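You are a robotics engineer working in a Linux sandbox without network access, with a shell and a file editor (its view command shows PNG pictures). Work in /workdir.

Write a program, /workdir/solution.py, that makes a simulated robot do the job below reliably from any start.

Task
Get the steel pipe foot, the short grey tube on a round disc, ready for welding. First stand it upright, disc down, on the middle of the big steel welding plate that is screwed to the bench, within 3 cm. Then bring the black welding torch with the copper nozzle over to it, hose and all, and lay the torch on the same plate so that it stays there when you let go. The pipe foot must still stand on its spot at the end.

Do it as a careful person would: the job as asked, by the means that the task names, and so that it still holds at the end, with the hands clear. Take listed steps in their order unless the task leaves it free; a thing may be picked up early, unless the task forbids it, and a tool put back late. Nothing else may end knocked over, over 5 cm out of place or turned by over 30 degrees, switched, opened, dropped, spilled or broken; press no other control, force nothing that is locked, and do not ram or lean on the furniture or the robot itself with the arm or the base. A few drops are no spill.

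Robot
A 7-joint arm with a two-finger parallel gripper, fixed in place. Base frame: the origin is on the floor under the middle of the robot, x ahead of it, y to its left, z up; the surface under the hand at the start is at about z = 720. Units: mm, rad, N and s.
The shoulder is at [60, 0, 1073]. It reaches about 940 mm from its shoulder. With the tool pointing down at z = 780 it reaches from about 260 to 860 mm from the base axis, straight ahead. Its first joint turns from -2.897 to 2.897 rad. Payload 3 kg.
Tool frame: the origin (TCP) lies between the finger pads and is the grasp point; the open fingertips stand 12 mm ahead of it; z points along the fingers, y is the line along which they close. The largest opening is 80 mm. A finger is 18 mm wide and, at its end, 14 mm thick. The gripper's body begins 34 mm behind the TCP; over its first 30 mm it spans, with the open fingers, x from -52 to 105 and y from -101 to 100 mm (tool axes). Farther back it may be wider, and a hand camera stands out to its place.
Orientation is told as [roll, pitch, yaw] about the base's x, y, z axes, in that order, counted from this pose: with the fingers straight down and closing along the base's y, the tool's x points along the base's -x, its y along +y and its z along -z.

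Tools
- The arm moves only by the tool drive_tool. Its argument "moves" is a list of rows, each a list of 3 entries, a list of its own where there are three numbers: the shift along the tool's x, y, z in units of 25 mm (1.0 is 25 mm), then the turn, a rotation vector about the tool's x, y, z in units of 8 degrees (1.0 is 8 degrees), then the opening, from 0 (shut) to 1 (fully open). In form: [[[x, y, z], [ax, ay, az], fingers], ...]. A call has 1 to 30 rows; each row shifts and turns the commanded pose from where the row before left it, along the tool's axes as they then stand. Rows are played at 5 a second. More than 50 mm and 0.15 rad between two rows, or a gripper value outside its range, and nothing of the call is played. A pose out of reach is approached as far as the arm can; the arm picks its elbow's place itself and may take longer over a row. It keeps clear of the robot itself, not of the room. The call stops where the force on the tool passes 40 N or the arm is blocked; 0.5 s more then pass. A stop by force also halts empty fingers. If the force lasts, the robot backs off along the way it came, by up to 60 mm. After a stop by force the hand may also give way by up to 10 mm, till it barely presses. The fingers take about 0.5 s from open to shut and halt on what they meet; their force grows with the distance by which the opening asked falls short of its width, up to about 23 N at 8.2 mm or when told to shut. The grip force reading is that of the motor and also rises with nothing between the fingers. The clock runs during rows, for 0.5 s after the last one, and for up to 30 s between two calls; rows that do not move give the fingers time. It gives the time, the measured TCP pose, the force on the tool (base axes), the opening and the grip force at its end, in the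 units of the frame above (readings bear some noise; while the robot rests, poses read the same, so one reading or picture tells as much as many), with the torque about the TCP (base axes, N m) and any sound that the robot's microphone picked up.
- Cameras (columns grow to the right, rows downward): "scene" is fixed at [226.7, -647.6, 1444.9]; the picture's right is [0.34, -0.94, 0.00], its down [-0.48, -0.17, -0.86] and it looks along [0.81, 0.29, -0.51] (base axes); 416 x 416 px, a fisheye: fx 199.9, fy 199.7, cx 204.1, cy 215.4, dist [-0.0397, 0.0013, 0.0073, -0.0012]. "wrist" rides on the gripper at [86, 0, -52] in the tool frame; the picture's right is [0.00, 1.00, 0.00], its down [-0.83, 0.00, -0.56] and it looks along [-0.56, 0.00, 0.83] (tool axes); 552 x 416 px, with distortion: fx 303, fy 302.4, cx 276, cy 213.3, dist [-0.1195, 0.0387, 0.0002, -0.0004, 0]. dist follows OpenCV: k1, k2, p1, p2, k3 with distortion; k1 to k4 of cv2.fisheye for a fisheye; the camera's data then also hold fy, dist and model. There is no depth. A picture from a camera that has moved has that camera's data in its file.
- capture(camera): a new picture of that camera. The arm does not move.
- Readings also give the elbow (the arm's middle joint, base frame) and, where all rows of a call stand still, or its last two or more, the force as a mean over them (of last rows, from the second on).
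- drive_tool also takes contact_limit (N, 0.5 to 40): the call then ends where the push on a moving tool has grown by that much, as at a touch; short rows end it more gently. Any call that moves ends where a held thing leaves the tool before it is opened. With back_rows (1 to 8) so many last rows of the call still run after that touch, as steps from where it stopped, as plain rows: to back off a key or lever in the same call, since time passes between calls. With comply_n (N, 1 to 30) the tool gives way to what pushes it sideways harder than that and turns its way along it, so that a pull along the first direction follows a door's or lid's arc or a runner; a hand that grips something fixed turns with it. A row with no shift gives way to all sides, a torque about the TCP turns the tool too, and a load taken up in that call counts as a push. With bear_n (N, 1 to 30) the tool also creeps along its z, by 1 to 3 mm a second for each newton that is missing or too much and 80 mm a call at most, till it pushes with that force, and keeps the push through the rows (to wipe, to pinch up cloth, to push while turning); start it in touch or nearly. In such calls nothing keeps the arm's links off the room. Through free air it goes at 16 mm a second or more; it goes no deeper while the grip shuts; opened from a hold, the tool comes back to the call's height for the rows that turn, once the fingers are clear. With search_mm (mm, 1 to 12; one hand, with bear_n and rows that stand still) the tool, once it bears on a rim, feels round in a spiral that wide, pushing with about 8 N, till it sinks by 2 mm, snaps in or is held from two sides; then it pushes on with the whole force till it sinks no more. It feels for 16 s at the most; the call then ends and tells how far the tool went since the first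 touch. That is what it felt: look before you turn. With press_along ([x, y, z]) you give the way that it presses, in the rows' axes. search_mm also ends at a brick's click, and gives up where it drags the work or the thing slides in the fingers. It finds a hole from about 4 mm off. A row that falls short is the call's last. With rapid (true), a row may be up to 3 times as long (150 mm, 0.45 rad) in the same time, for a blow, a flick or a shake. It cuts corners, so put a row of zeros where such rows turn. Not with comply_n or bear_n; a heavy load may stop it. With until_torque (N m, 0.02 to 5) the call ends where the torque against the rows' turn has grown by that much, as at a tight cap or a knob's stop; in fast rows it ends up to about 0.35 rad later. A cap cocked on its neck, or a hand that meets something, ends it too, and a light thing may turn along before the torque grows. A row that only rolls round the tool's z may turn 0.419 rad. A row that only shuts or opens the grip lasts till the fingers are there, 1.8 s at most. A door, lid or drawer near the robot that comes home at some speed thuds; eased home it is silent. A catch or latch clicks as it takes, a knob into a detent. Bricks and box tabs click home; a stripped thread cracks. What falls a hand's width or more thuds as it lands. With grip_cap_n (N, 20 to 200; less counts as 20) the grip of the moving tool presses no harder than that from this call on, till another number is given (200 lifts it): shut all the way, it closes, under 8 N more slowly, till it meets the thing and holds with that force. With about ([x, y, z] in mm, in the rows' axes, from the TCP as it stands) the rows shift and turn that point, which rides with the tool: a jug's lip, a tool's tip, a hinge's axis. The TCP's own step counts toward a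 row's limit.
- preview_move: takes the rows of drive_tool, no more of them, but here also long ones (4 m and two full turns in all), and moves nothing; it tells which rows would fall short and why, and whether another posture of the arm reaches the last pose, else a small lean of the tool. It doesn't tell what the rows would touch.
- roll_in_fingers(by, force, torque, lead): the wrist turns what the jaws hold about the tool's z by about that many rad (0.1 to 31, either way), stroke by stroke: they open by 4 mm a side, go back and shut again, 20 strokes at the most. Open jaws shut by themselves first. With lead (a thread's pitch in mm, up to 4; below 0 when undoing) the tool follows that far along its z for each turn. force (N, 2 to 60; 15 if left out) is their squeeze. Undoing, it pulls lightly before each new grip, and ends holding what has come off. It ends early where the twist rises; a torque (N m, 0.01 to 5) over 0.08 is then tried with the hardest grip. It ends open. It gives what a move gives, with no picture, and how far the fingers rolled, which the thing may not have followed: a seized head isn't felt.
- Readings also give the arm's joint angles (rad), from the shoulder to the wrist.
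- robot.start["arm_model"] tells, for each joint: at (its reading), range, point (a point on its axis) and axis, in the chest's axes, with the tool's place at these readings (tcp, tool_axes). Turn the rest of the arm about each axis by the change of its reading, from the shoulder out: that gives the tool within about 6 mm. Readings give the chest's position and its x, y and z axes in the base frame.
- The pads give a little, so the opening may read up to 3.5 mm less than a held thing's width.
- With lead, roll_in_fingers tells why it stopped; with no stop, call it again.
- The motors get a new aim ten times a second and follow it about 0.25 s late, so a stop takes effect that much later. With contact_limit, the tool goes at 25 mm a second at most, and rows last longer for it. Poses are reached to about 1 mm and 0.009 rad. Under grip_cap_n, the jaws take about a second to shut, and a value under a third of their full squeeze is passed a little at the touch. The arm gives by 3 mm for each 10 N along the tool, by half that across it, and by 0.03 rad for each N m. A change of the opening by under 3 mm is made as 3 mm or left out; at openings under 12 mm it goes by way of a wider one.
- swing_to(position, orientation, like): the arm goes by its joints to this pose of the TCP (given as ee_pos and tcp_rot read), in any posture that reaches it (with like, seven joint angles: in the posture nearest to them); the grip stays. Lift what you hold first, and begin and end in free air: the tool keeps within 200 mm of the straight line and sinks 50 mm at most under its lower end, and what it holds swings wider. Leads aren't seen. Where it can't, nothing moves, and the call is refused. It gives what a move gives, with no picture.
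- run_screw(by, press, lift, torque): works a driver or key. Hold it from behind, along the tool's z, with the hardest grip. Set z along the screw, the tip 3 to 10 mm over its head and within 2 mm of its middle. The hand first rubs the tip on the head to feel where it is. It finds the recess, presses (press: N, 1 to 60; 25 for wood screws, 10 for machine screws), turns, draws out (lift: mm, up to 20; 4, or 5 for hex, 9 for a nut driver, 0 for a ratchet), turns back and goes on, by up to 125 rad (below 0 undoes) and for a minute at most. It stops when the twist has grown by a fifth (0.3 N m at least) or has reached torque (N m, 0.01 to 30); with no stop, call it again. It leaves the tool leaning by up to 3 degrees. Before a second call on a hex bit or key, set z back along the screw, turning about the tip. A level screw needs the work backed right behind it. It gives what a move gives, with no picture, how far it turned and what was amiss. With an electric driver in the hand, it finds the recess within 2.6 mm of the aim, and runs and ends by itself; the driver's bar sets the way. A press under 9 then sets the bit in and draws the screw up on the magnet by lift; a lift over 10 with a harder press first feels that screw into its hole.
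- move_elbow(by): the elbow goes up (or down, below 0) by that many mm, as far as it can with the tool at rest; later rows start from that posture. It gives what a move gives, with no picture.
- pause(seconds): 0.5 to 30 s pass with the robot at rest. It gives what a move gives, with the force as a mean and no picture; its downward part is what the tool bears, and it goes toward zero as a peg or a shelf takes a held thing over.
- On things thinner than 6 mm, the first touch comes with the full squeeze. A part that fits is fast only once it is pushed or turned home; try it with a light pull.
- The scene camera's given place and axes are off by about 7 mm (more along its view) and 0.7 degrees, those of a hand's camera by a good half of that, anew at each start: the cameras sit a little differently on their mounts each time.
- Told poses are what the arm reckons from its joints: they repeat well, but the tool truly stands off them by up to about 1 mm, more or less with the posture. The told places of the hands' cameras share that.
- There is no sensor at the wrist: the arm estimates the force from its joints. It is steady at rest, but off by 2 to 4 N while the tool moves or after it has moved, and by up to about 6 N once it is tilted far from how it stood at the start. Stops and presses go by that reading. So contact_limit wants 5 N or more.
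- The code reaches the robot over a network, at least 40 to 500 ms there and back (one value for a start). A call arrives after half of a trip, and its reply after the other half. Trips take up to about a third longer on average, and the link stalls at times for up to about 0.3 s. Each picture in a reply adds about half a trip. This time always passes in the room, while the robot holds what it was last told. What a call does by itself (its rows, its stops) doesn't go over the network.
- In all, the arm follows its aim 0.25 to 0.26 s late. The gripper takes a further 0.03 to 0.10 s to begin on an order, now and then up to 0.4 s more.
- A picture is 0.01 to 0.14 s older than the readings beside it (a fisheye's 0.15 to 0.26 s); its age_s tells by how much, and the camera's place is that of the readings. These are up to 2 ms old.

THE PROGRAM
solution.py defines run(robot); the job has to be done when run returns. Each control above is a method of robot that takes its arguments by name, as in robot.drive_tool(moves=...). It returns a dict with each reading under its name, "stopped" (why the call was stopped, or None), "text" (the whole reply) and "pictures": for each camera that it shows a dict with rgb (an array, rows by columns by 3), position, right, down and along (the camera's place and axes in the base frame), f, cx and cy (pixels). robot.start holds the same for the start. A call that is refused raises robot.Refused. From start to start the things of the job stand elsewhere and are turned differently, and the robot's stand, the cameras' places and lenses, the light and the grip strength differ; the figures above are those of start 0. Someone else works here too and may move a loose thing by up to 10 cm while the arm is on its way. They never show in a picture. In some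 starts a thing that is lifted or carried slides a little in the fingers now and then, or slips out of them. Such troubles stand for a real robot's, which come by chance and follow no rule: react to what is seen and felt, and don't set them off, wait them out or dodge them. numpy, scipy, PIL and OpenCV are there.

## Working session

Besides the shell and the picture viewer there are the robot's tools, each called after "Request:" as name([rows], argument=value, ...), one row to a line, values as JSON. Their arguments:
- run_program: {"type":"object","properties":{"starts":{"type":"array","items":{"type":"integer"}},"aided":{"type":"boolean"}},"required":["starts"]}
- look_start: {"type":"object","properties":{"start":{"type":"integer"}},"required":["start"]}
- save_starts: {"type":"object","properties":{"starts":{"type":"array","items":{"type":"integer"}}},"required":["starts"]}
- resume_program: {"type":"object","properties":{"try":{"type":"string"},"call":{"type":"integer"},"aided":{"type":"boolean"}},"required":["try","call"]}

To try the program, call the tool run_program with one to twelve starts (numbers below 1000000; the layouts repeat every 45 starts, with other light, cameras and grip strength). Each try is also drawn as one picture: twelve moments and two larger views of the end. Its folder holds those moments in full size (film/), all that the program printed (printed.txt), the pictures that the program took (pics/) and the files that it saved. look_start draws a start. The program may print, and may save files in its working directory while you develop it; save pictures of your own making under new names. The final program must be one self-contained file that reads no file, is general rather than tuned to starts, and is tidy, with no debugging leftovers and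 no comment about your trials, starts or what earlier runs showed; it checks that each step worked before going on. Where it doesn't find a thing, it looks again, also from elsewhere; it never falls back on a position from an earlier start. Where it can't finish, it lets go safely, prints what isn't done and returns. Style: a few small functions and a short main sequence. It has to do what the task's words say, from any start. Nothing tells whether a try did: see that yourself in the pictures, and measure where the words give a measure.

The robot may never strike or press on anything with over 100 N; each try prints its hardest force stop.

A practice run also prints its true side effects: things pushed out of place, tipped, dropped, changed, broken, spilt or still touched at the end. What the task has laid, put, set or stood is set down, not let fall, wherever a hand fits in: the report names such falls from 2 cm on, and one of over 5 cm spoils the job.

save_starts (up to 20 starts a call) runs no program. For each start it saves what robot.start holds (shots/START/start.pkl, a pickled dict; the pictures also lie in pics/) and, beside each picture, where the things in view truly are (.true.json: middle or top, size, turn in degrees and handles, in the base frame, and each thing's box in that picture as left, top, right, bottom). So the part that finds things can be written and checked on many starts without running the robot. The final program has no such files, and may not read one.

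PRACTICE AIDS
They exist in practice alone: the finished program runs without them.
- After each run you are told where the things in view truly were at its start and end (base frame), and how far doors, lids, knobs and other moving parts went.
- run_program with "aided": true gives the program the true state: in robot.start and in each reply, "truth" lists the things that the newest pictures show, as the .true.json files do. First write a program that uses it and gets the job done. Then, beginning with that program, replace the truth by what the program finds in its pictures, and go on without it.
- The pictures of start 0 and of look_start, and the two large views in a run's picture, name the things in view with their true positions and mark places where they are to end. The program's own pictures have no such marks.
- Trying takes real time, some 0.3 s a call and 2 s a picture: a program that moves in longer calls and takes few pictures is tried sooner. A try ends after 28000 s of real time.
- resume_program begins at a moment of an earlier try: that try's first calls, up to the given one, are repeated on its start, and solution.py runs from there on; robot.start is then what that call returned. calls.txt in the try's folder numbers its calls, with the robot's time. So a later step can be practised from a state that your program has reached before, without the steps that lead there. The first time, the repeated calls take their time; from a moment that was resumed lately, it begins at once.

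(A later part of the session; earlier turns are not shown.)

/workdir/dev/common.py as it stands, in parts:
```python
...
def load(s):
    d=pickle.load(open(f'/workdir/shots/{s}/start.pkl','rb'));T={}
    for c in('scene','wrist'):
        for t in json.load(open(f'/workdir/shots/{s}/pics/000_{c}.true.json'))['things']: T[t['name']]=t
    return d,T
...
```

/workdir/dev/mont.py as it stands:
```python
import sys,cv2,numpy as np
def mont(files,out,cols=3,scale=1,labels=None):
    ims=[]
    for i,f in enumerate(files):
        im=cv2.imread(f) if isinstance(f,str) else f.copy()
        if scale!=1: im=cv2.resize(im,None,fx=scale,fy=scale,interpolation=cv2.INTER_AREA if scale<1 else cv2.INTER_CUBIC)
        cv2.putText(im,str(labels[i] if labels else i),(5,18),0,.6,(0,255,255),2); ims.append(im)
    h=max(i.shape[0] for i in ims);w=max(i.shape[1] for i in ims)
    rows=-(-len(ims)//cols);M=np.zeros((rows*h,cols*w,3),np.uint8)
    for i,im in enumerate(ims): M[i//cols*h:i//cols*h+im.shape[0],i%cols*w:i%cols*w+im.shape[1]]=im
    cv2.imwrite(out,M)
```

View /workdir/dev/o0.png

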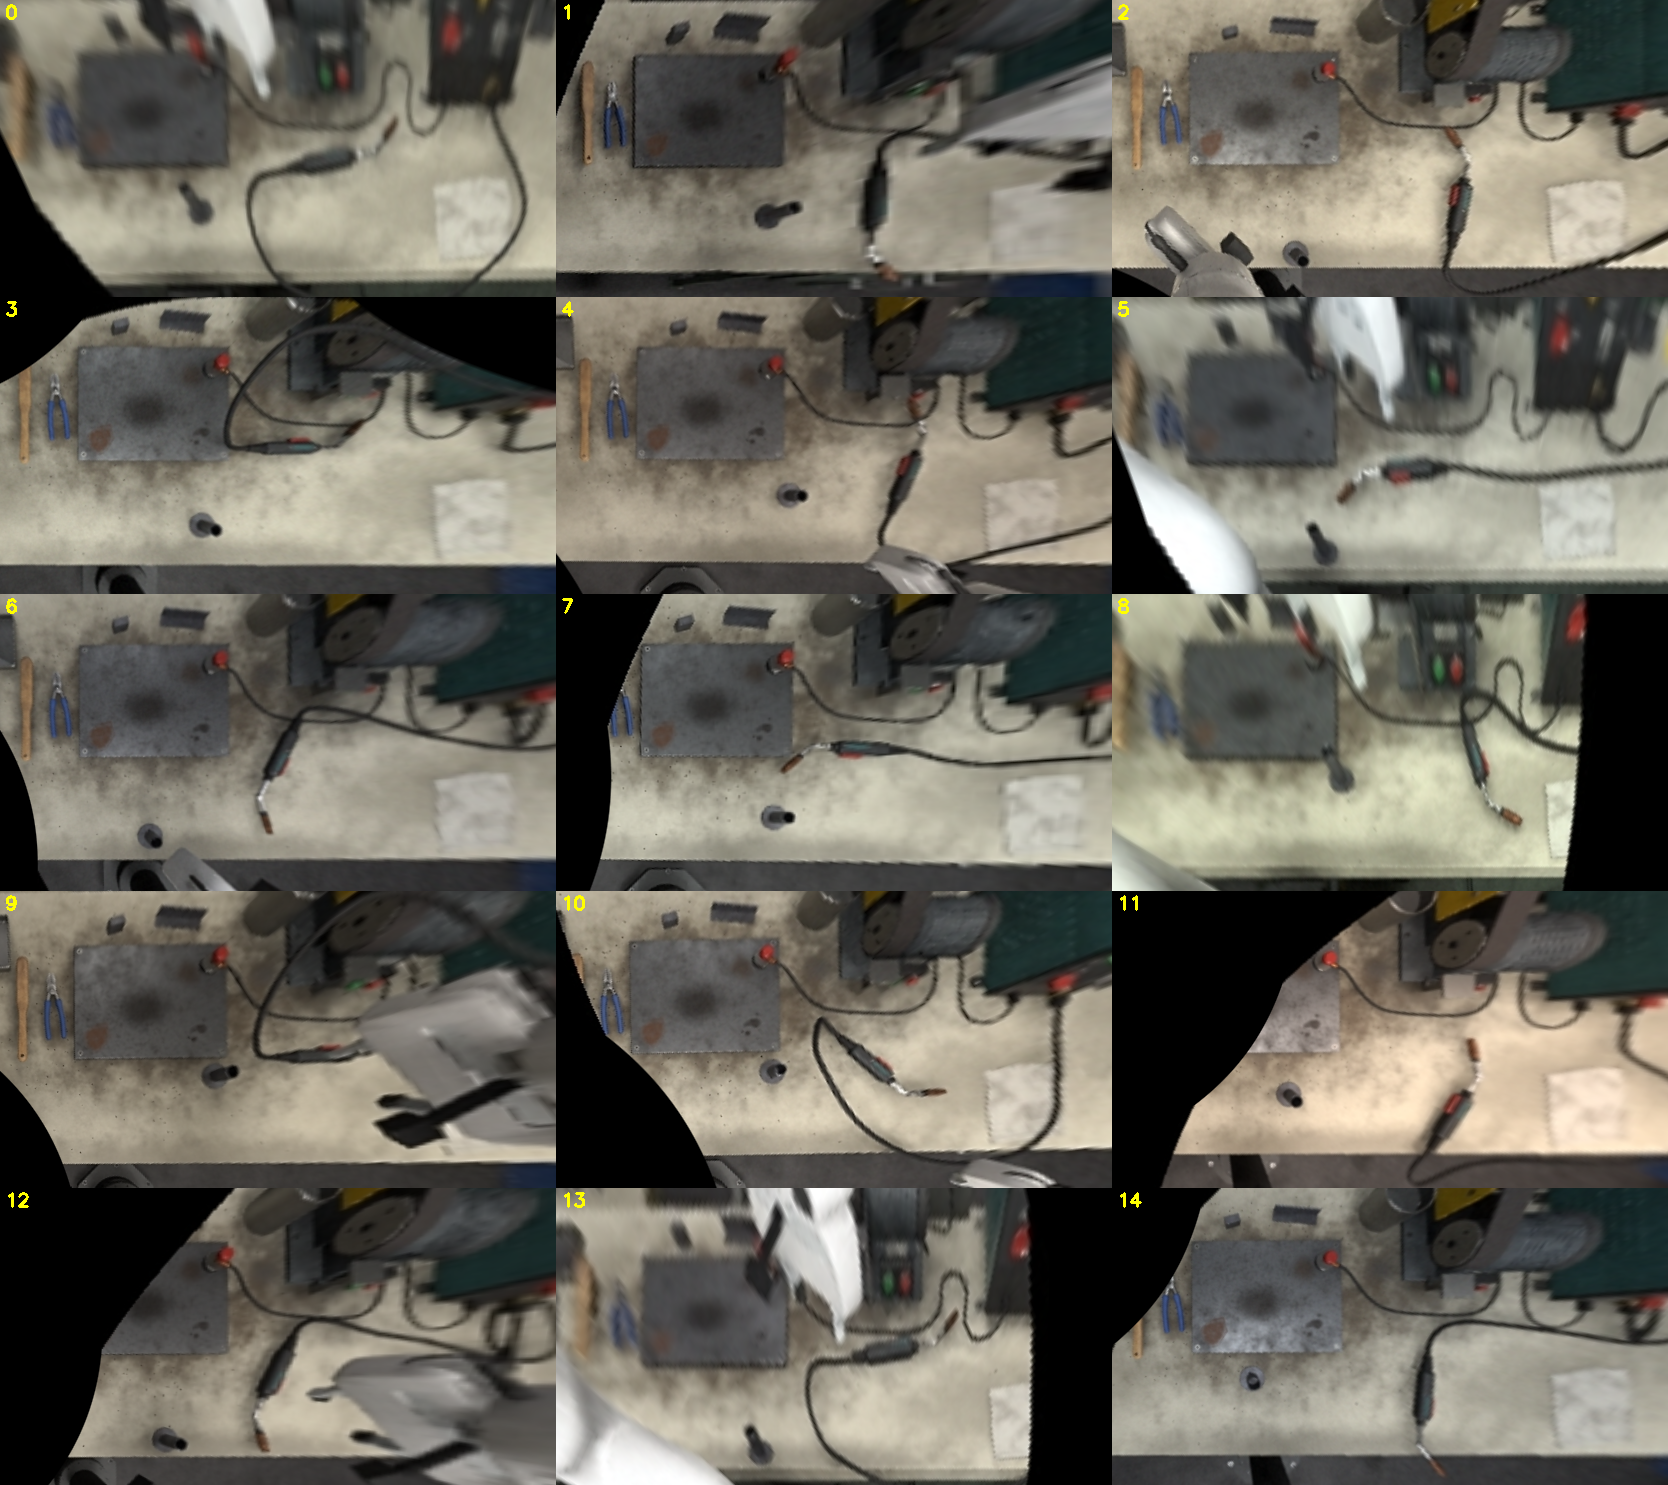

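View /workdir/dev/t.png

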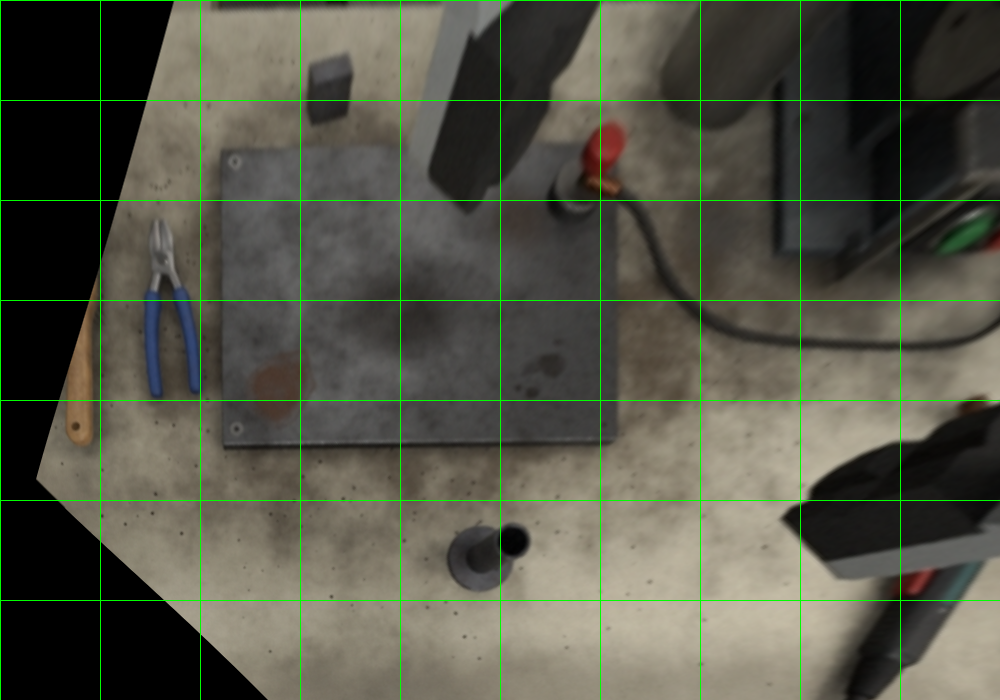

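View /workdir/dev/o1.png

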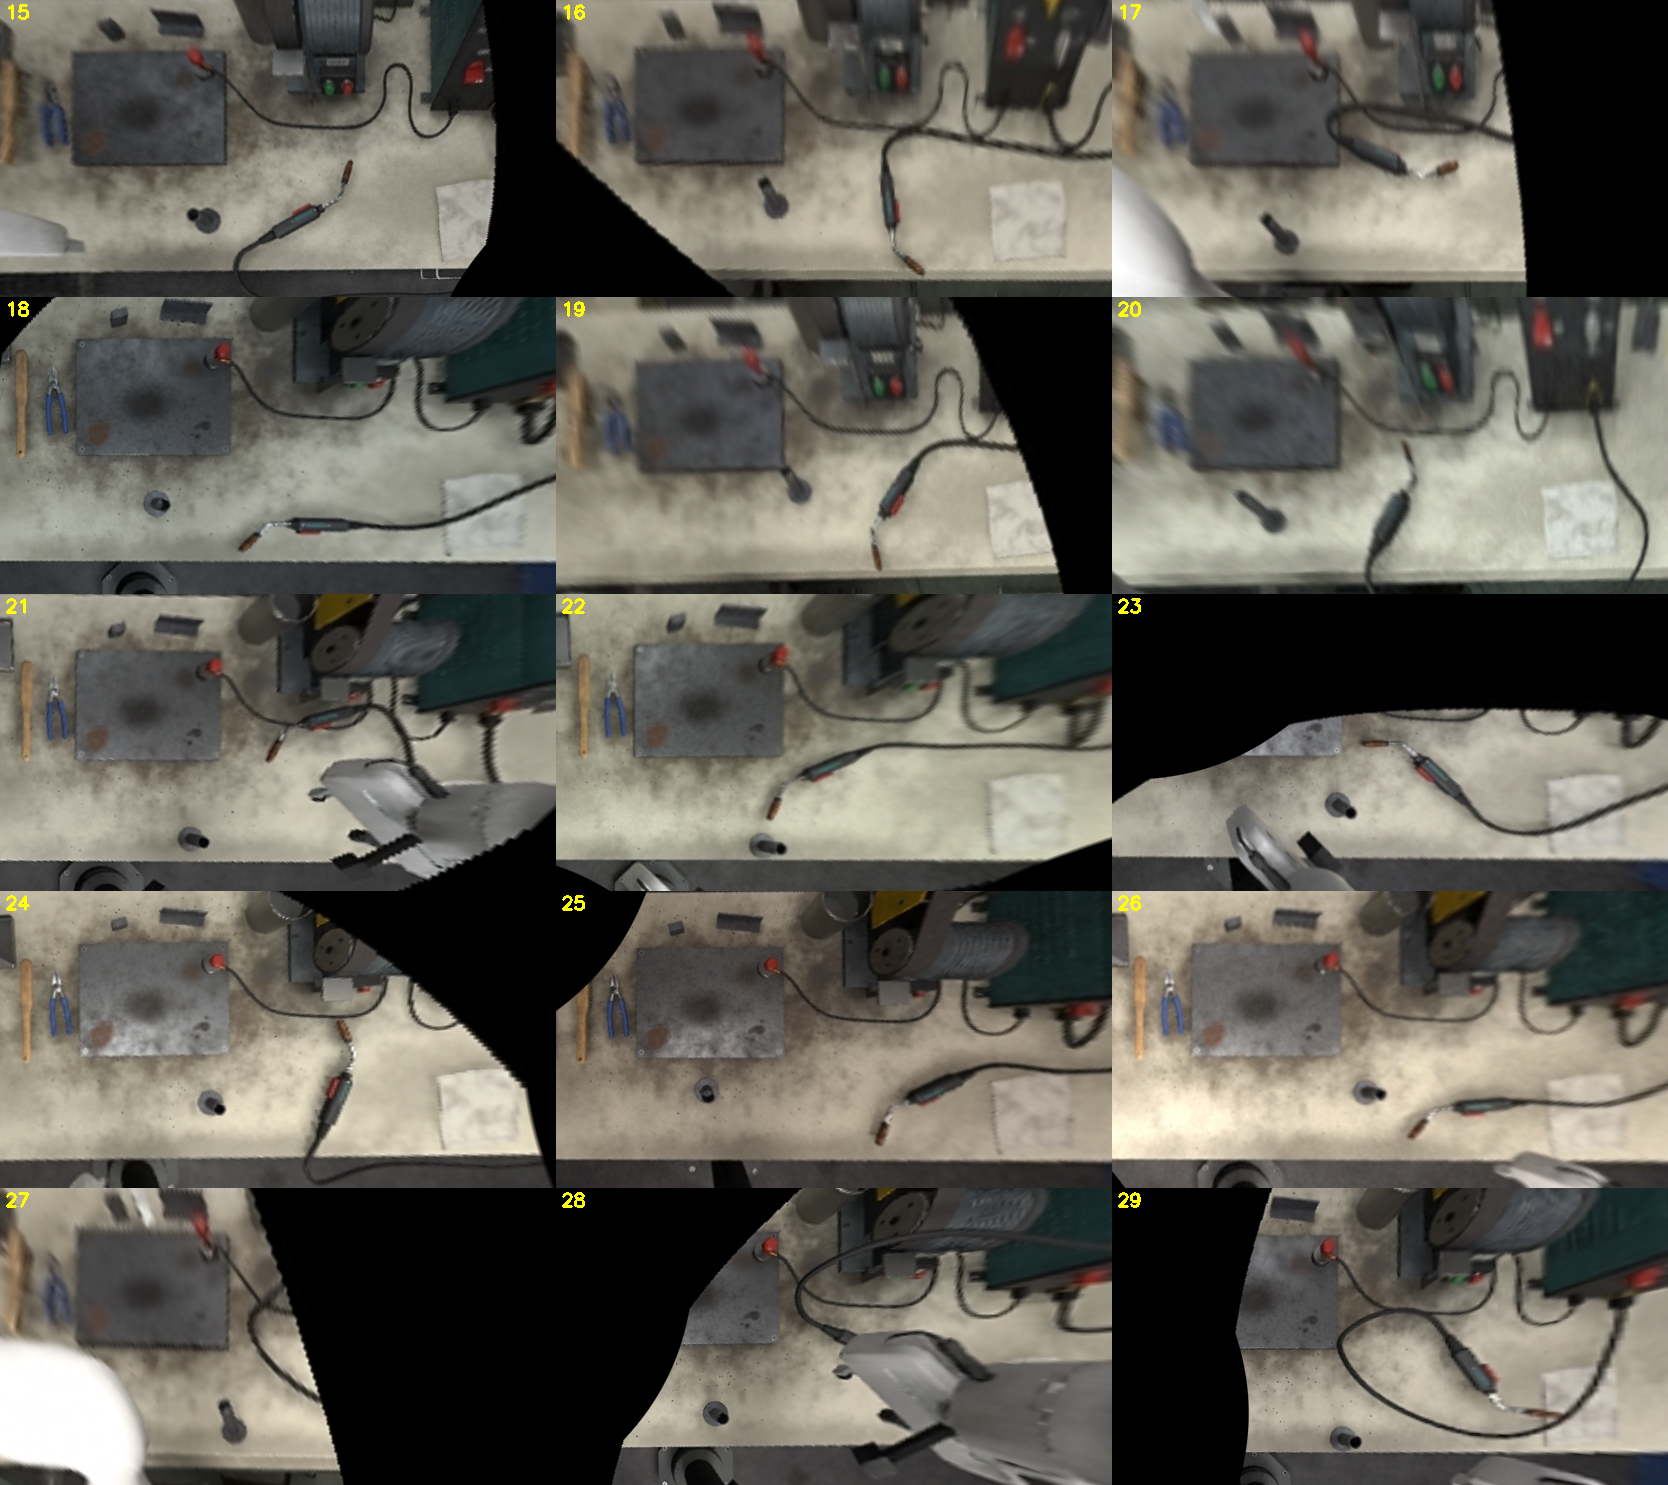

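View /workdir/dev/o2.png

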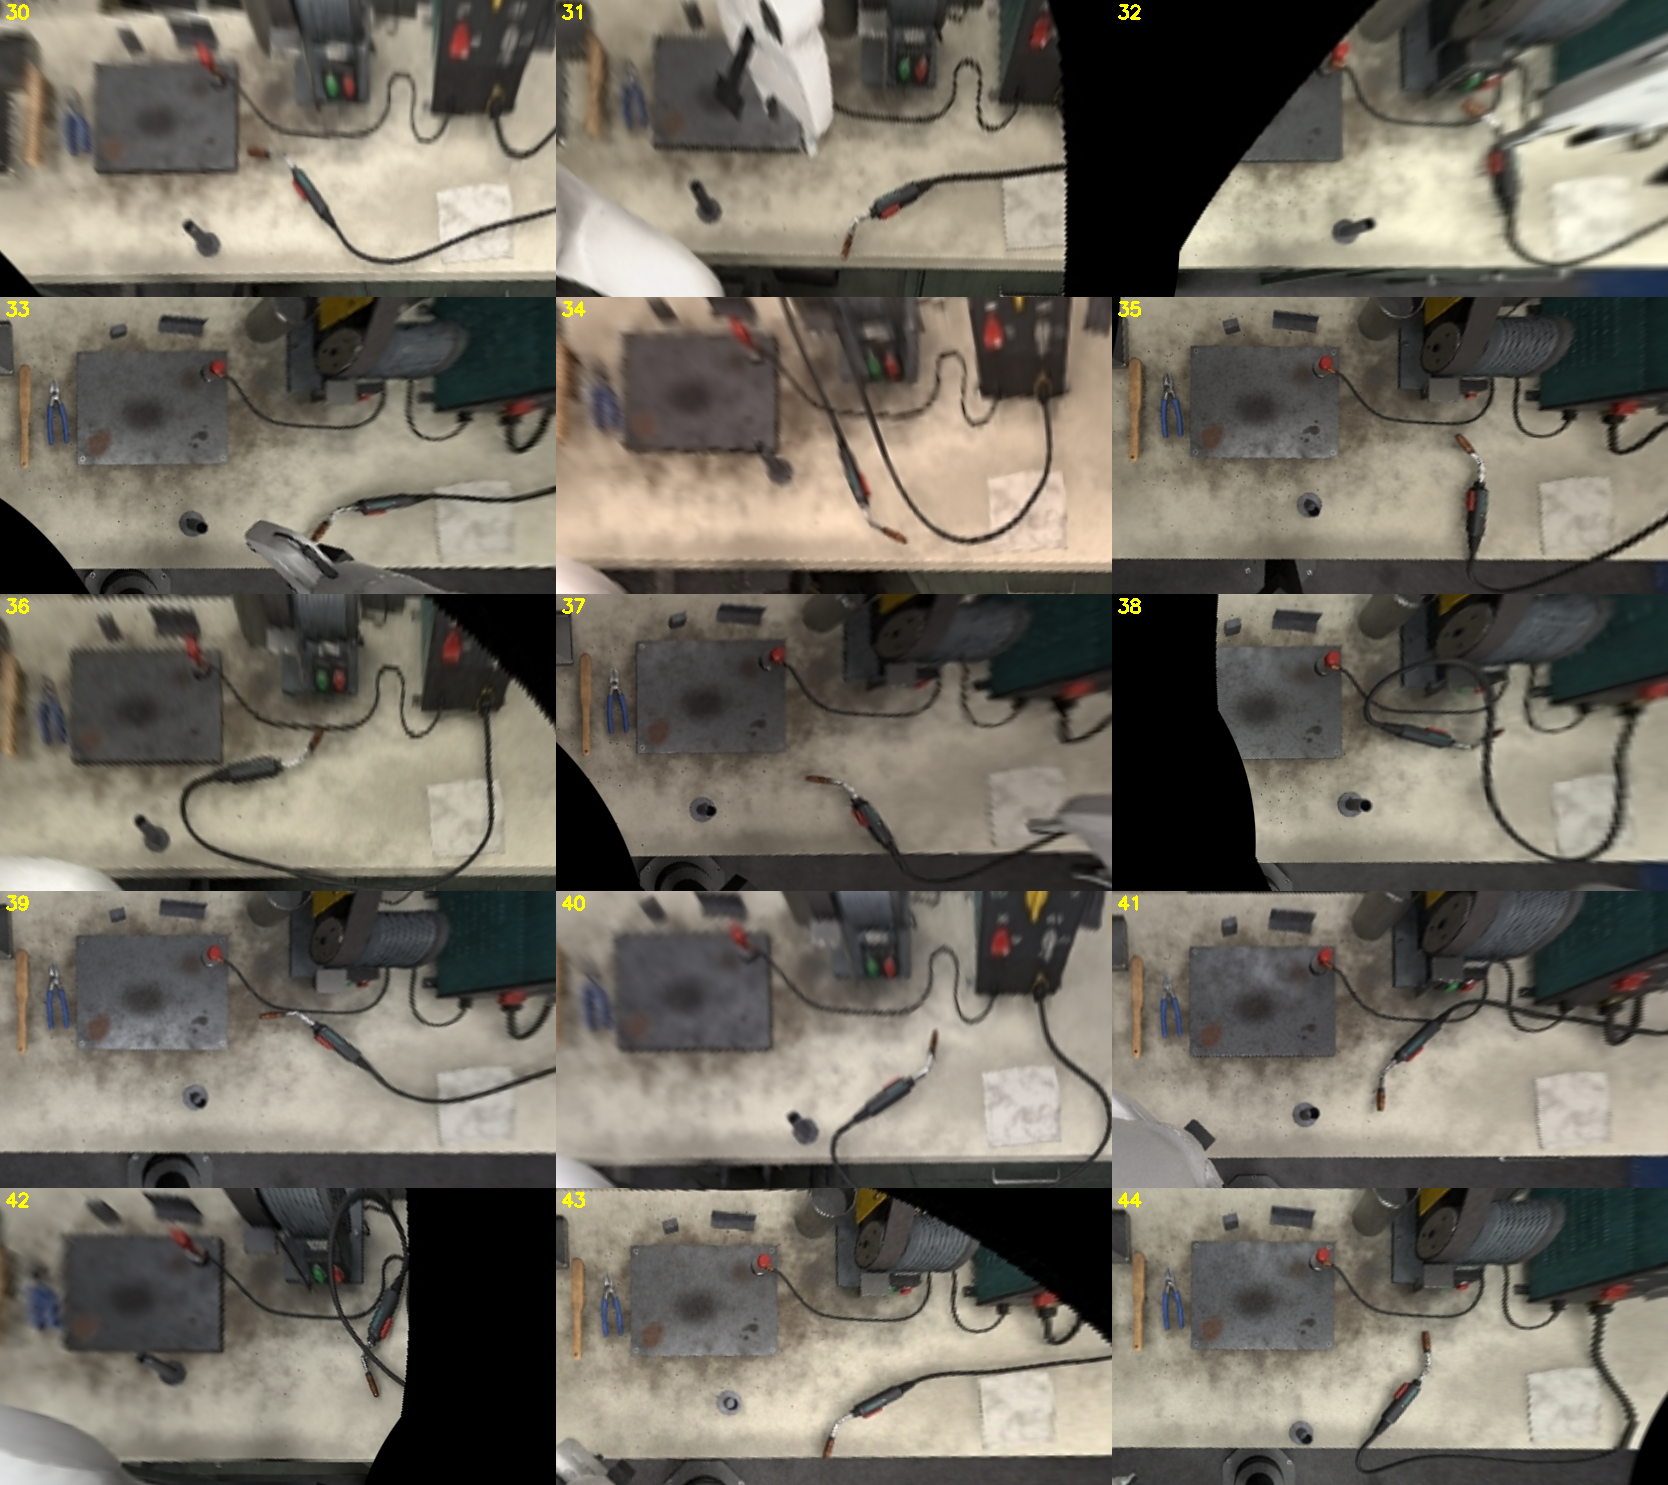

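```bash
cd /workdir; grep -h -o '{"name": "torch hose[^}]*}' shots/*/pics/*wrist.true.json; for n in "earth lead" "drive wheel" "bench grinder start" pliers; do grep -H -o "{\"name\": \"$n[^}]*}" shots/*/pics/*wrist.true.json | head -1; done
```

```text
{"name": "torch hose", "centre": [717.0, -84.0, 718.0], "corners": [[1112.0, -47.0, 760.0], [581.0, 266.0, 748.0], [433.0, 78.0, 717.0], [940.0, -310.0, 734.0]], "top_z": 764.0, "box": [68, -2, 458, 378]}
{"name": "torch hose", "centre": [728.0, -3.0, 753.0], "corners": [[1112.0, -47.0, 760.0], [641.0, 373.0, 794.0], [533.0, 165.0, 794.0], [868.0, -281.0, 732.0]], "top_z": 831.0, "box": [104, 169, 561, 402]}
{"name": "torch hose", "centre": [728.0, 1.0, 726.0], "corners": [[1112.0, 24.0, 760.0], [597.0, 360.0, 755.0], [466.0, 182.0, 731.0], [925.0, -245.0, 734.0]], "top_z": 768.0, "box": [73, 106, 469, 403]}
{"name": "torch hose", "centre": [728.0, 86.0, 742.0], "corners": [[1112.0, -47.0, 760.0], [598.0, 398.0, 736.0], [515.0, 274.0, 763.0], [905.0, -179.0, 733.0]], "top_z": 764.0, "box": [111, 222, 453, 421]}
{"name": "torch hose", "centre": [717.0, -84.0, 718.0], "corners": [[1112.0, -47.0, 760.0], [581.0, 266.0, 748.0], [433.0, 78.0, 717.0], [940.0, -310.0, 734.0]], "top_z": 764.0, "box": [122, 54, 554, 411]}
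shots/2/pics/000_wrist.true.json:{"name": "earth lead", "centre": [818.0, 250.0, 728.0], "corners": [[628.0, 553.0, 750.0], [628.0, 553.0, 750.0], [931.0, 31.0, 749.0], [998.0, 218.0, 724.0]], "top_z": 760.0, "box": [271, 178, 561, 358]}
shots/17/pics/000_wrist.true.json:{"name": "drive wheel", "centre": [824.0, 378.0, 850.0], "moves": "turns", "axis": [0.71, -0.71, 0.0], "pivot": [824.0, 378.0, 850.0], "now": 0.0, "shut_open": [0.0, 360.0], "box": [263, 399, 309, 435]}
shots/2/pics/000_wrist.true.json:{"name": "bench grinder start button", "centre": [793.0, 299.0, 765.0], "handles": [[788.0, 295.0, 765.0]], "moves": "slides", "axis": [0.71, 0.71, 0.0], "now": -0.0, "shut_open": [0.0, 5.0], "box": [449, 282, 467, 300]}
shots/23/pics/000_wrist.true.json:{"name": "pliers", "centre": [371.0, 763.0, 728.0], "size": [173.0, 40.0, 16.0], "yaw": 50.0, "tilt": 1, "foot_top_z": [718.0, 737.0], "handles": [[339.0, 737.0, 727.0]], "box": [512, 114, 561, 179]}
```

```bash
cd /workdir; python3 -c "
import pickle
for s in range(0,45,4):
    d=pickle.load(open(f'shots/{s}/start.pkl','rb'));w=d['pictures']['wrist'];print(s,d['chest position'],d['arm_model']['point'][0],w['f'],w['cx'],w['cy'],w['dist'],(w['position']-d['ee_pos']).round(0),w['along'].round(2),d['tcp_rot'])
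"
cat > solution.py <<'E'
import numpy as np, os, pickle, time
from scipy.spatial.transform import Rotation as Rot
R0=np.diag([-1.,1,-1])
def pose(r): return np.array(r['ee_pos'],float), Rot.from_euler('xyz',r['tcp_rot']).as_matrix()@R0
def down(yaw,pitch=0): return Rot.from_euler('xyz',[0,pitch,yaw]).as_matrix()@R0
class Arm:
    def __init__(s,robot): s.robot=robot; s.r=robot.start; s.g=1.
    def go(s,p1,R1=None,step=40,g=None,**kw):
        p,R=pose(s.r); R1=R if R1 is None else R1
        if g is not None: s.g=g
        w=Rot.from_matrix(R.T@R1).as_rotvec(); d=np.array(p1)-p
        n=int(max(1,np.ceil(np.linalg.norm(d)/step),np.ceil(np.linalg.norm(w)/.13)))
        rows=[]
        for i in range(n):
            Ri=R@Rot.from_rotvec(w*i/n).as_matrix()
            rows.append([(Ri.T@d/n/25).tolist(),(w/n/np.radians(8)).tolist(),s.g])
        t=time.time()
        s.r=s.robot.drive_tool(moves=rows,**kw)
        print('go',np.round(p1),n,'->',s.r['ee_pos'],s.r['tcp_rot'],s.r['stopped'],s.r['ft_force'],s.r['finger_gap'],s.r['grip_force'],list(s.r['pictures']),s.r['joint angles'],round(time.time()-t,1))
        return s.r
def run(robot):
    print(os.getcwd(),os.listdir('.'),os.path.exists('/workdir/dev'))
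    a=Arm(robot)
    T={t['name']:t for t in robot.start['truth']}
    print(T.keys())
    for az in (-20,15,50):
        z=np.radians(az)
        r=a.go([380*np.cos(z),380*np.sin(z),1150],down(z,0.25))
        t=time.time();c=robot.capture(camera='wrist');print(time.time()-t,c.keys())
        T.update({t['name']:t for t in c['truth']})
    print(r['text']); print(c['text'])
    f=np.array(T['steel pipe foot']['centre']);P=T['welding plate'];b=np.radians(P['yaw'])
    goal=np.array(P['top'])+20*np.array([np.cos(b),np.sin(b),0])
    z=np.radians(45)
    a.go([f[0],f[1],860],down(z));robot.capture(camera='wrist')
    a.go([f[0],f[1],800],down(z));robot.capture(camera='wrist')
    a.go([f[0],f[1],755],down(z),step=15,contact_limit=8);robot.capture(camera='wrist')
    a.go([f[0],f[1],755],down(z),g=0); print(a.r['text'])
    a.go([f[0],f[1],785],down(z));robot.capture(camera='wrist');print(robot.pause(seconds=1)['text'])
    a.go([goal[0],goal[1],785],down(z));robot.capture(camera='wrist')
    a.go([goal[0],goal[1],760],down(z),step=5,contact_limit=6); print(a.r['text'])
    a.go(a.r['ee_pos'],g=1)
    a.go([goal[0],goal[1],880],down(z));robot.capture(camera='wrist')
    h=np.array(T['welding torch']['handles'][0]);ty=np.radians(T['welding torch']['yaw'])
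    z=ty-np.pi
    a.go([h[0],h[1],900],down(z));robot.capture(camera='wrist')
    a.go([h[0],h[1],800],down(z));robot.capture(camera='wrist')
    a.go([h[0],h[1],736],down(z),step=15,contact_limit=8);robot.capture(camera='wrist')
    a.go([h[0],h[1],736],down(z),g=0); print(a.r['text'])
    a.go([h[0],h[1],780],down(z),step=15);robot.capture(camera='wrist');print(robot.pause(seconds=1)['text'])
    print(robot.preview_move(moves=[[[0,0,0],[0,0,-20],0],[[0,0,0],[0,0,-20],0],[[-20,0,0],[0,0,0],0]]))
E
```

```text
0 [-0.2, -0.1, 1072.9] [60.0, 0.0, 0.0] 303.0 276.0 213.3 [-0.1195  0.0387  0.0002 -0.0004  0.    ] [-86.  -0.  52.] [ 0.56  0.   -0.83] [0.0, 0.0, 0.002]
4 [0.0, 0.0, 1072.9] [60.0, 0.0, 0.0] 303.0 276.0 213.3 [-0.1195  0.0387  0.0002 -0.0004  0.    ] [-87.   0.  52.] [ 0.56  0.   -0.83] [-0.001, 0.0, 0.002]
8 [0.0, 0.1, 1072.9] [60.0, 0.0, 0.0] 303.0 276.0 213.3 [-0.1195  0.0387  0.0002 -0.0004  0.    ] [-86.  -0.  52.] [ 0.56  0.   -0.83] [0.0, 0.0, 0.0]
12 [-0.2, -0.0, 1072.8] [60.0, 0.0, 0.0] 303.0 276.0 213.3 [-0.1195  0.0387  0.0002 -0.0004  0.    ] [-86.  -1.  53.] [ 0.56  0.   -0.83] [0.0, 0.002, 0.0]
16 [0.1, -0.1, 1073.0] [60.0, 0.0, 0.0] 303.0 276.0 213.3 [-0.1195  0.0387  0.0002 -0.0004  0.    ] [-87.  -1.  52.] [ 0.56  0.   -0.83] [0.0, 0.0, 0.001]
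20 [-0.0, 0.1, 1073.1] [60.0, 0.0, 0.0] 303.0 276.0 213.3 [-0.1195  0.0387  0.0002 -0.0004  0.    ] [-87.   0.  52.] [ 0.56 -0.   -0.83] [0.0, 0.0, 0.0]
24 [-0.1, -0.0, 1072.9] [60.0, 0.0, 0.0] 303.0 276.0 213.3 [-0.1195  0.0387  0.0002 -0.0004  0.    ] [-86.  -1.  52.] [ 0.56  0.   -0.83] [0.0, 0.0, 0.0]
28 [0.2, -0.2, 1072.8] [60.0, 0.0, 0.0] 303.0 276.0 213.3 [-0.1195  0.0387  0.0002 -0.0004  0.    ] [-87.   1.  52.] [ 0.56 -0.   -0.83] [0.0, 0.0, 0.0]
32 [-0.1, -0.0, 1073.1] [60.0, 0.0, 0.0] 303.0 276.0 213.3 [-0.1195  0.0387  0.0002 -0.0004  0.    ] [-90.   0.  50.] [ 0.56 -0.   -0.83] [0.0, 0.0, 0.0]
36 [-0.2, -0.1, 1072.9] [60.0, 0.0, 0.0] 303.0 276.0 213.3 [-0.1195  0.0387  0.0002 -0.0004  0.    ] [-87.  -0.  53.] [ 0.56  0.   -0.83] [0.0, 0.0, 0.002]
40 [0.1, -0.1, 1073.1] [60.0, 0.0, 0.0] 303.0 276.0 213.3 [-0.1195  0.0387  0.0002 -0.0004  0.    ] [-86.   0.  53.] [ 0.56 -0.   -0.83] [0.0, 0.0, -0.001]
44 [-0.1, 0.1, 1073.0] [60.0, 0.0, 0.0] 303.0 276.0 213.3 [-0.1195  0.0387  0.0002 -0.0004  0.    ] [-87.  -1.  52.] [ 0.56  0.   -0.83] [0.0, 0.0, 0.002]
```

Request:
run_program(starts=[0], aided=true)

```text
start 0: the program ran to its end; ended at 35 s after 33 calls; force stops 0; side effects: torch is still touched; torch trigger is still touched; the machine was left at fault (unsafe welder); the machine was left at fault (unsafe torch); picture: runs/005_start0/film.png
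truly, at the start (base frame, mm): steel pipe foot middle [412.0, 350.0, 747.0], turned -67.0 degrees; welding plate top [502.0, 630.0, 732.0], turned -45.0 degrees; welding torch middle [796.0, 180.0, 735.0], turned 145.0 degrees; torch hose middle [717.0, -84.0, 718.0]; torch trigger middle [774.0, 184.0, 735.0], slid to -0.0 (shut 0.0, open 5.0)
truly, at the end (base frame, mm): steel pipe foot middle [517.0, 616.0, 759.0], turned -67.0 degrees; welding plate top [502.0, 630.0, 732.0], turned -45.0 degrees; welding torch middle [795.0, 177.0, 777.0], turned 145.0 degrees; torch trigger middle [770.0, 178.0, 777.0], slid to 5.0 (shut 0.0, open 5.0); earth lead middle [889.0, 250.0, 728.0]; bench grinder stop button middle [894.0, 268.0, 765.0], slid to -0.0 (shut 0.0, open 5.0); torch hose middle [718.0, -85.0, 721.0]; earth magnet middle [689.0, 582.0, 755.0], turned -70.0 degrees; white rag middle [912.0, -193.0, 723.0], its own corners [[769.0, -208.0, 725.0], [921.0, -334.0, 723.0], [1048.0, -181.0, 723.0], [897.0, -56.0, 724.0]], 100% lying open
truly, parts that move: torch trigger slides from 0 (shut) to 5 (open) mm: -0 at the start, -0 to 5 on the way, 5 at the end; bench grinder start button slides from 0 (shut) to 5 (open) mm: -0 at the start, -0 to -0 on the way, -0 at the end; bench grinder stop button slides from 0 (shut) to 5 (open) mm: -0 at the start, -0 to -0 on the way, -0 at the end
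.002, -0.006, -0.611] None [-0.5, -1.2, -5.8] 37.1 22.5 [] [0.291, 0.869, -0.033, 1.534, 0.03, 0.738, 0.859] 3.5
clock: 35.0
ee_pos: [738.8, 182.3, 778.8]
tcp_rot: [-0.002, -0.006, -0.611]
ft_force: [-0.6, -1.3, -5.6]
mean force: [-0.6, -1.33, -5.7]
torque: [-0.02, -0.11, 0.13]
finger_gap: 37.1
grip_force: 23.4
joint angles: [0.291, 0.869, -0.033, 1.532, 0.03, 0.738, 0.859]
elbow: [343.0, 82.1, 1213.9]
chest position: [-0.1, -0.1, 1072.9]
chest axes: [[1.0, 0.0, -0.0001], [0.0, 1.0, 0.0], [0.0001, 0.0, 1.0]]
{'stopped': None, 'text': 'would fall short: row 2, 3 (row 2: joint 7 at its end (1 is at the shoulder); short by 0.0 mm and 0.489 rad; no clear posture reaches the last pose from here)', 'would fall short': 'row 2, 3 (row 2: joint 7 at its end (1 is at the shoulder); short by 0.0 mm and 0.489 rad; no clear posture reaches the last pose from here)', 'truth': [{'name': 'steel pipe foot', 'centre': [517.0, 616.0, 759.0], 'size': [68.0, 68.0, 55.0], 'yaw': -67.0, 'tilt': 0, 'foot_top_z': [732.0, 787.0]}, {'name': 'welding plate', 'top': [502.0, 630.0, 732.0], 'size': [320.0, 240.0], 'yaw': -45.0}, {'name': 'welding torch', 'centre': [795.0, 177.0, 777.0], 'size': [310.0, 93.0, 30.0], 'yaw': 145.0, 'tilt': 0, 'foot_top_z': [762.0, 793.0], 'handles': [[738.0, 181.0, 777.0]]}, {'name': 'torch trigger', 'centre': [770.0, 178.0, 777.0], 'handles': [[772.0, 182.0, 777.0]], 'moves': 'slides', 'axis': [-0.57, -0.82, 0.01], 'now': 5.0, 'shut_open': [0.0, 5.0]}, {'name': 'earth lead', 'centre': [889.0, 250.0, 728.0], 'corners': [[699.0, 553.0, 750.0], [699.0, 553.0, 750.0], [1002.0, 31.0, 749.0], [1069.0, 218.0, 724.0]], 'top_z': 760.0}, {'name': 'bench grinder stop button', 'centre': [894.0, 268.0, 765.0], 'handles': [[890.0, 264.0, 765.0]], 'moves': 'slides', 'axis': [0.71, 0.71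, 0.0], 'now': -0.0, 'shut_open': [0.0, 5.0]}, {'name': 'torch hose', 'centre': [718.0, -85.0, 721.0], 'corners': [[1112.0, -47.0, 760.0], [579.0, 262.0, 785.0], [438.0, 79.0, 716.0], [940.0, -310.0, 736.0]], 'top_z': 792.0}, {'name': 'earth magnet', 'centre': [689.0, 582.0, 755.0], 'size': [59.0, 50.0, 46.0], 'yaw': -70.0, 'tilt': 0, 'foot_top_z': [732.0, 778.0]}, {'name': 'white rag', 'centre': [912.0, -193.0, 723.0], 'corners': [[1048.0, -181.0, 723.0], [897.0, -56.0, 724.0], [769.0, -208.0, 725.0], [921.0, -334.0, 723.0]], 'top_z': 725.0, 'own_corners': [[769.0, -208.0, 725.0], [921.0, -334.0, 723.0], [1048.0, -181.0, 723.0], [897.0, -56.0, 724.0]], 'lies_open': 1.0}], 'pictures': {}}
```

```bash
cd /workdir/runs/005_start0; ls . pics film; cut -c1-260 printed.txt | grep -v -E '^(chest|elbow|joint|clock|ee_pos|tcp_rot)' | head -70; cat calls.txt | cut -c1-150 | head; python3 -c "
import sys;sys.path.insert(0,'/workdir/dev')
from mont import *;import glob
mont(sorted(glob.glob('pics/*wrist.png'))[1:],'/workdir/dev/t.png',3)"
```

```text
.:
calls.txt
film
film.png
pics
printed.txt
solution.py

film:
00_0s.png
01_6s.png
02_6s.png
03_12s.png
04_12s.png
05_18s.png
06_18s.png
07_26s.png
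08_26s.png
09_32s.png
10_32s.png
11_35s.png

pics:
000_scene.json
000_scene.png
000_wrist.json
000_wrist.png
002_wrist.json
002_wrist.png
004_wrist.json
004_wrist.png
007_wrist.json
007_wrist.png
009_wrist.json
009_wrist.png
011_wrist.json
011_wrist.png
014_wrist.json
014_wrist.png
017_wrist.json
017_wrist.png
021_wrist.json
021_wrist.png
025_wrist.json
025_wrist.png
028_wrist.json
028_wrist.png
030_wrist.json
030_wrist.png
032_wrist.json
032_wrist.png
036_wrist.json
036_wrist.png
/workdir/runs/005_start0 ['.link', 'solution.py', 'printed.txt', 'pics'] True
dict_keys(['steel pipe foot', 'welding plate', 'welding torch', 'torch hose', 'torch trigger'])
go [ 357. -130. 1150.] 8 -> [356.3, -130.3, 1149.8] [0.005, 0.246, -0.354] None [1.9, -0.7, -0.3] 80.0 0.1 [] [-0.147, -0.595, -0.209, 2.388, -0.101, 1.587, 0.059] 1.9
1.0721964836120605 dict_keys(['stopped', 'text', 'taken', 'truth', 'pictures'])
go [ 367.   98. 1150.] 6 -> [366.1, 99.6, 1149.1] [-0.004, 0.257, 0.267] None [0.9, -0.3, -0.7] 80.0 0.0 [] [0.178, -0.581, 0.106, 2.388, 0.052, 1.59, -0.014] 1.7
1.0645625591278076 dict_keys(['stopped', 'text', 'taken', 'truth', 'pictures'])
go [ 244.  291. 1150.] 6 -> [244.2, 291.3, 1150.2] [0.002, 0.246, 0.873] None [0.8, 1.5, 0.8] 80.0 0.1 [] [0.49, -0.564, 0.403, 2.33, 0.197, 1.59, -0.084] 1.8
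1.548903226852417 dict_keys(['stopped', 'text', 'taken', 'truth', 'pictures'])
ft_force: [0.8, 1.5, 0.8]
torque: [-0.18, 0.03, -0.03]
finger_gap: 80.0
grip_force: 0.1
taken
go [412. 350. 860.] 9 -> [412.3, 348.9, 860.0] [-0.005, 0.004, 0.789] None [1.1, -0.1, 1.2] 80.0 0.1 [] [0.361, 0.243, 0.4, 2.409, -0.199, 0.52, 0.136] 2.1
go [412. 350. 800.] 2 -> [412.6, 350.8, 799.5] [0.002, -0.004, 0.78] None [0.1, -1.1, 0.3] 80.0 0.2 [] [0.424, 0.405, 0.312, 2.386, -0.325, 0.382, 0.236] 0.9
go [412. 350. 755.] 3 -> [411.6, 349.1, 755.9] [0.002, -0.003, 0.787] None [1.3, -0.6, 1.3] 80.0 0.1 [] [0.485, 0.522, 0.234, 2.353, -0.398, 0.295, 0.283] 2.4
go [412. 350. 755.] 1 -> [412.0, 350.0, 755.1] [0.0, 0.006, 0.787] None [0.3, 0.3, -0.8] 32.8 23.2 [] [0.487, 0.527, 0.234, 2.346, -0.396, 0.309, 0.283] 2.1
ft_force: [0.3, 0.3, -0.8]
torque: [-0.15, 0.06, -0.02]
finger_gap: 32.8
grip_force: 23.2
go [412. 350. 785.] 1 -> [411.9, 350.0, 784.0] [0.0, 0.0, 0.78] None [1.9, 0.6, -2.4] 32.8 22.9 [] [0.449, 0.445, 0.283, 2.374, -0.351, 0.358, 0.257] 1.8
ft_force: [1.7, 0.5, -2.5]
mean force: [1.81, 0.51, -2.47]
torque: [-0.08, 0.23, -0.06]
finger_gap: 32.8
grip_force: 23.2
go [516. 616. 785.] 8 -> [515.2, 617.0, 786.5] [0.002, -0.002, 0.789] None [-0.5, -0.3, -0.3] 32.8 23.2 [] [0.763, 1.105, 0.276, 1.101, -0.298, 0.97, 0.272] 3.7
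go [516. 616. 760.] 6 -> [516.5, 615.3, 767.4] [0.0, -0.002, 0.789] stopped in row 6: the force on the tool changed by as much as was asked; the commanded pose now lies on the row's line, as far along as the tool got [0.6, -0.3, -1.1] 32.8 22.7 [] [0.766, 1.14
ft_force: [0.6, -0.3, -1.1]
torque: [-0.06, 0.03, 0.01]
finger_gap: 32.8
grip_force: 22.7
stopped in row 6: the force on the tool changed by as much as was asked; the commanded pose now lies on the row's line, as far along as the tool got
go [516. 615. 767.] 1 -> [516.7, 615.5, 767.8] [0.0, -0.002, 0.789] None [0.5, -0.4, 0.6] 79.6 0.1 [] [0.766, 1.141, 0.269, 1.082, -0.3, 0.951, 0.269] 1.2
go [516. 616. 880.] 3 -> [515.3, 615.4, 879.0] [0.0, -0.002, 0.787] None [-0.1, -0.5, -0.1] 79.6 0.0 [] [0.747, 0.942, 0.295, 1.15, -0.269, 1.084, 0.264] 1.1
go [739. 183. 900.] 13 -> [737.9, 183.7, 900.9] [-0.004, 0.005, -0.616] None [1.2, 0.9, -0.7] 79.6 0.1 [] [0.29, 0.658, -0.031, 1.555, 0.026, 0.934, 0.866] 2.5
go [739. 183. 800.] 3 -> [738.9, 181.5, 800.9] [0.0, -0.007, -0.609] None [0.9, 0.3, 0.6] 79.6 0.0 [] [0.288, 0.826, -0.031, 1.55, 0.026, 0.763, 0.859] 1.2
go [739. 183. 736.] 5 -> [739.9, 183.6, 735.2] [0.003, 0.002, -0.609] None [1.0, -0.3, 2.2] 79.6 0.0 [] [0.283, 0.967, -0.023, 1.48, 0.035, 0.693, 0.853] 2.0
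go [739. 183. 736.] 1 -> [738.8, 183.0, 736.9] [-0.002, -0.002, -0.612] None [0.1, 0.8, 1.7] 37.1 23.3 [] [0.288, 0.96, -0.028, 1.489, 0.031, 0.693, 0.859] 2.0
ft_force: [0.1, 0.8, 1.7]
torque: [-0.21, -0.18, 0.01]
finger_gap: 37.1
grip_force: 23.3
heard: click
go [739. 183. 780.] 3 -> [738.5, 182.3, 778.6] [-0.002, -0.006, -0.611] None [-0.5, -1.2, -5.8] 37.1 22.5 [] [0.291, 0.869, -0.033, 1.534, 0.03, 0.738, 0.859] 3.5
ft_force: [-0.6, -1.3, -5.6]
mean force: [-0.6, -1.33, -5.7]
torque: [-0.02, -0.11, 0.13]
finger_gap: 37.1
grip_force: 23.4
{'stopped': None, 'text': 'would fall short: row 2, 3 (row 2: joint 7 at its end (1 is at the shoulder); short by 0.0 mm and 0.489 rad; no clear posture reaches the last pose from here)', 'would fall short': 'row 2, 3 (row 2: joint 7 at its end (1 is at the sh
1 2.2 s drive_tool
2 2.3 s capture
3 4.2 s drive_tool
4 4.3 s capture
5 6.1 s drive_tool
6 6.2 s capture
7 8.6 s drive_tool
8 8.7 s capture
9 9.7 s drive_tool
10 9.8 s capture
```

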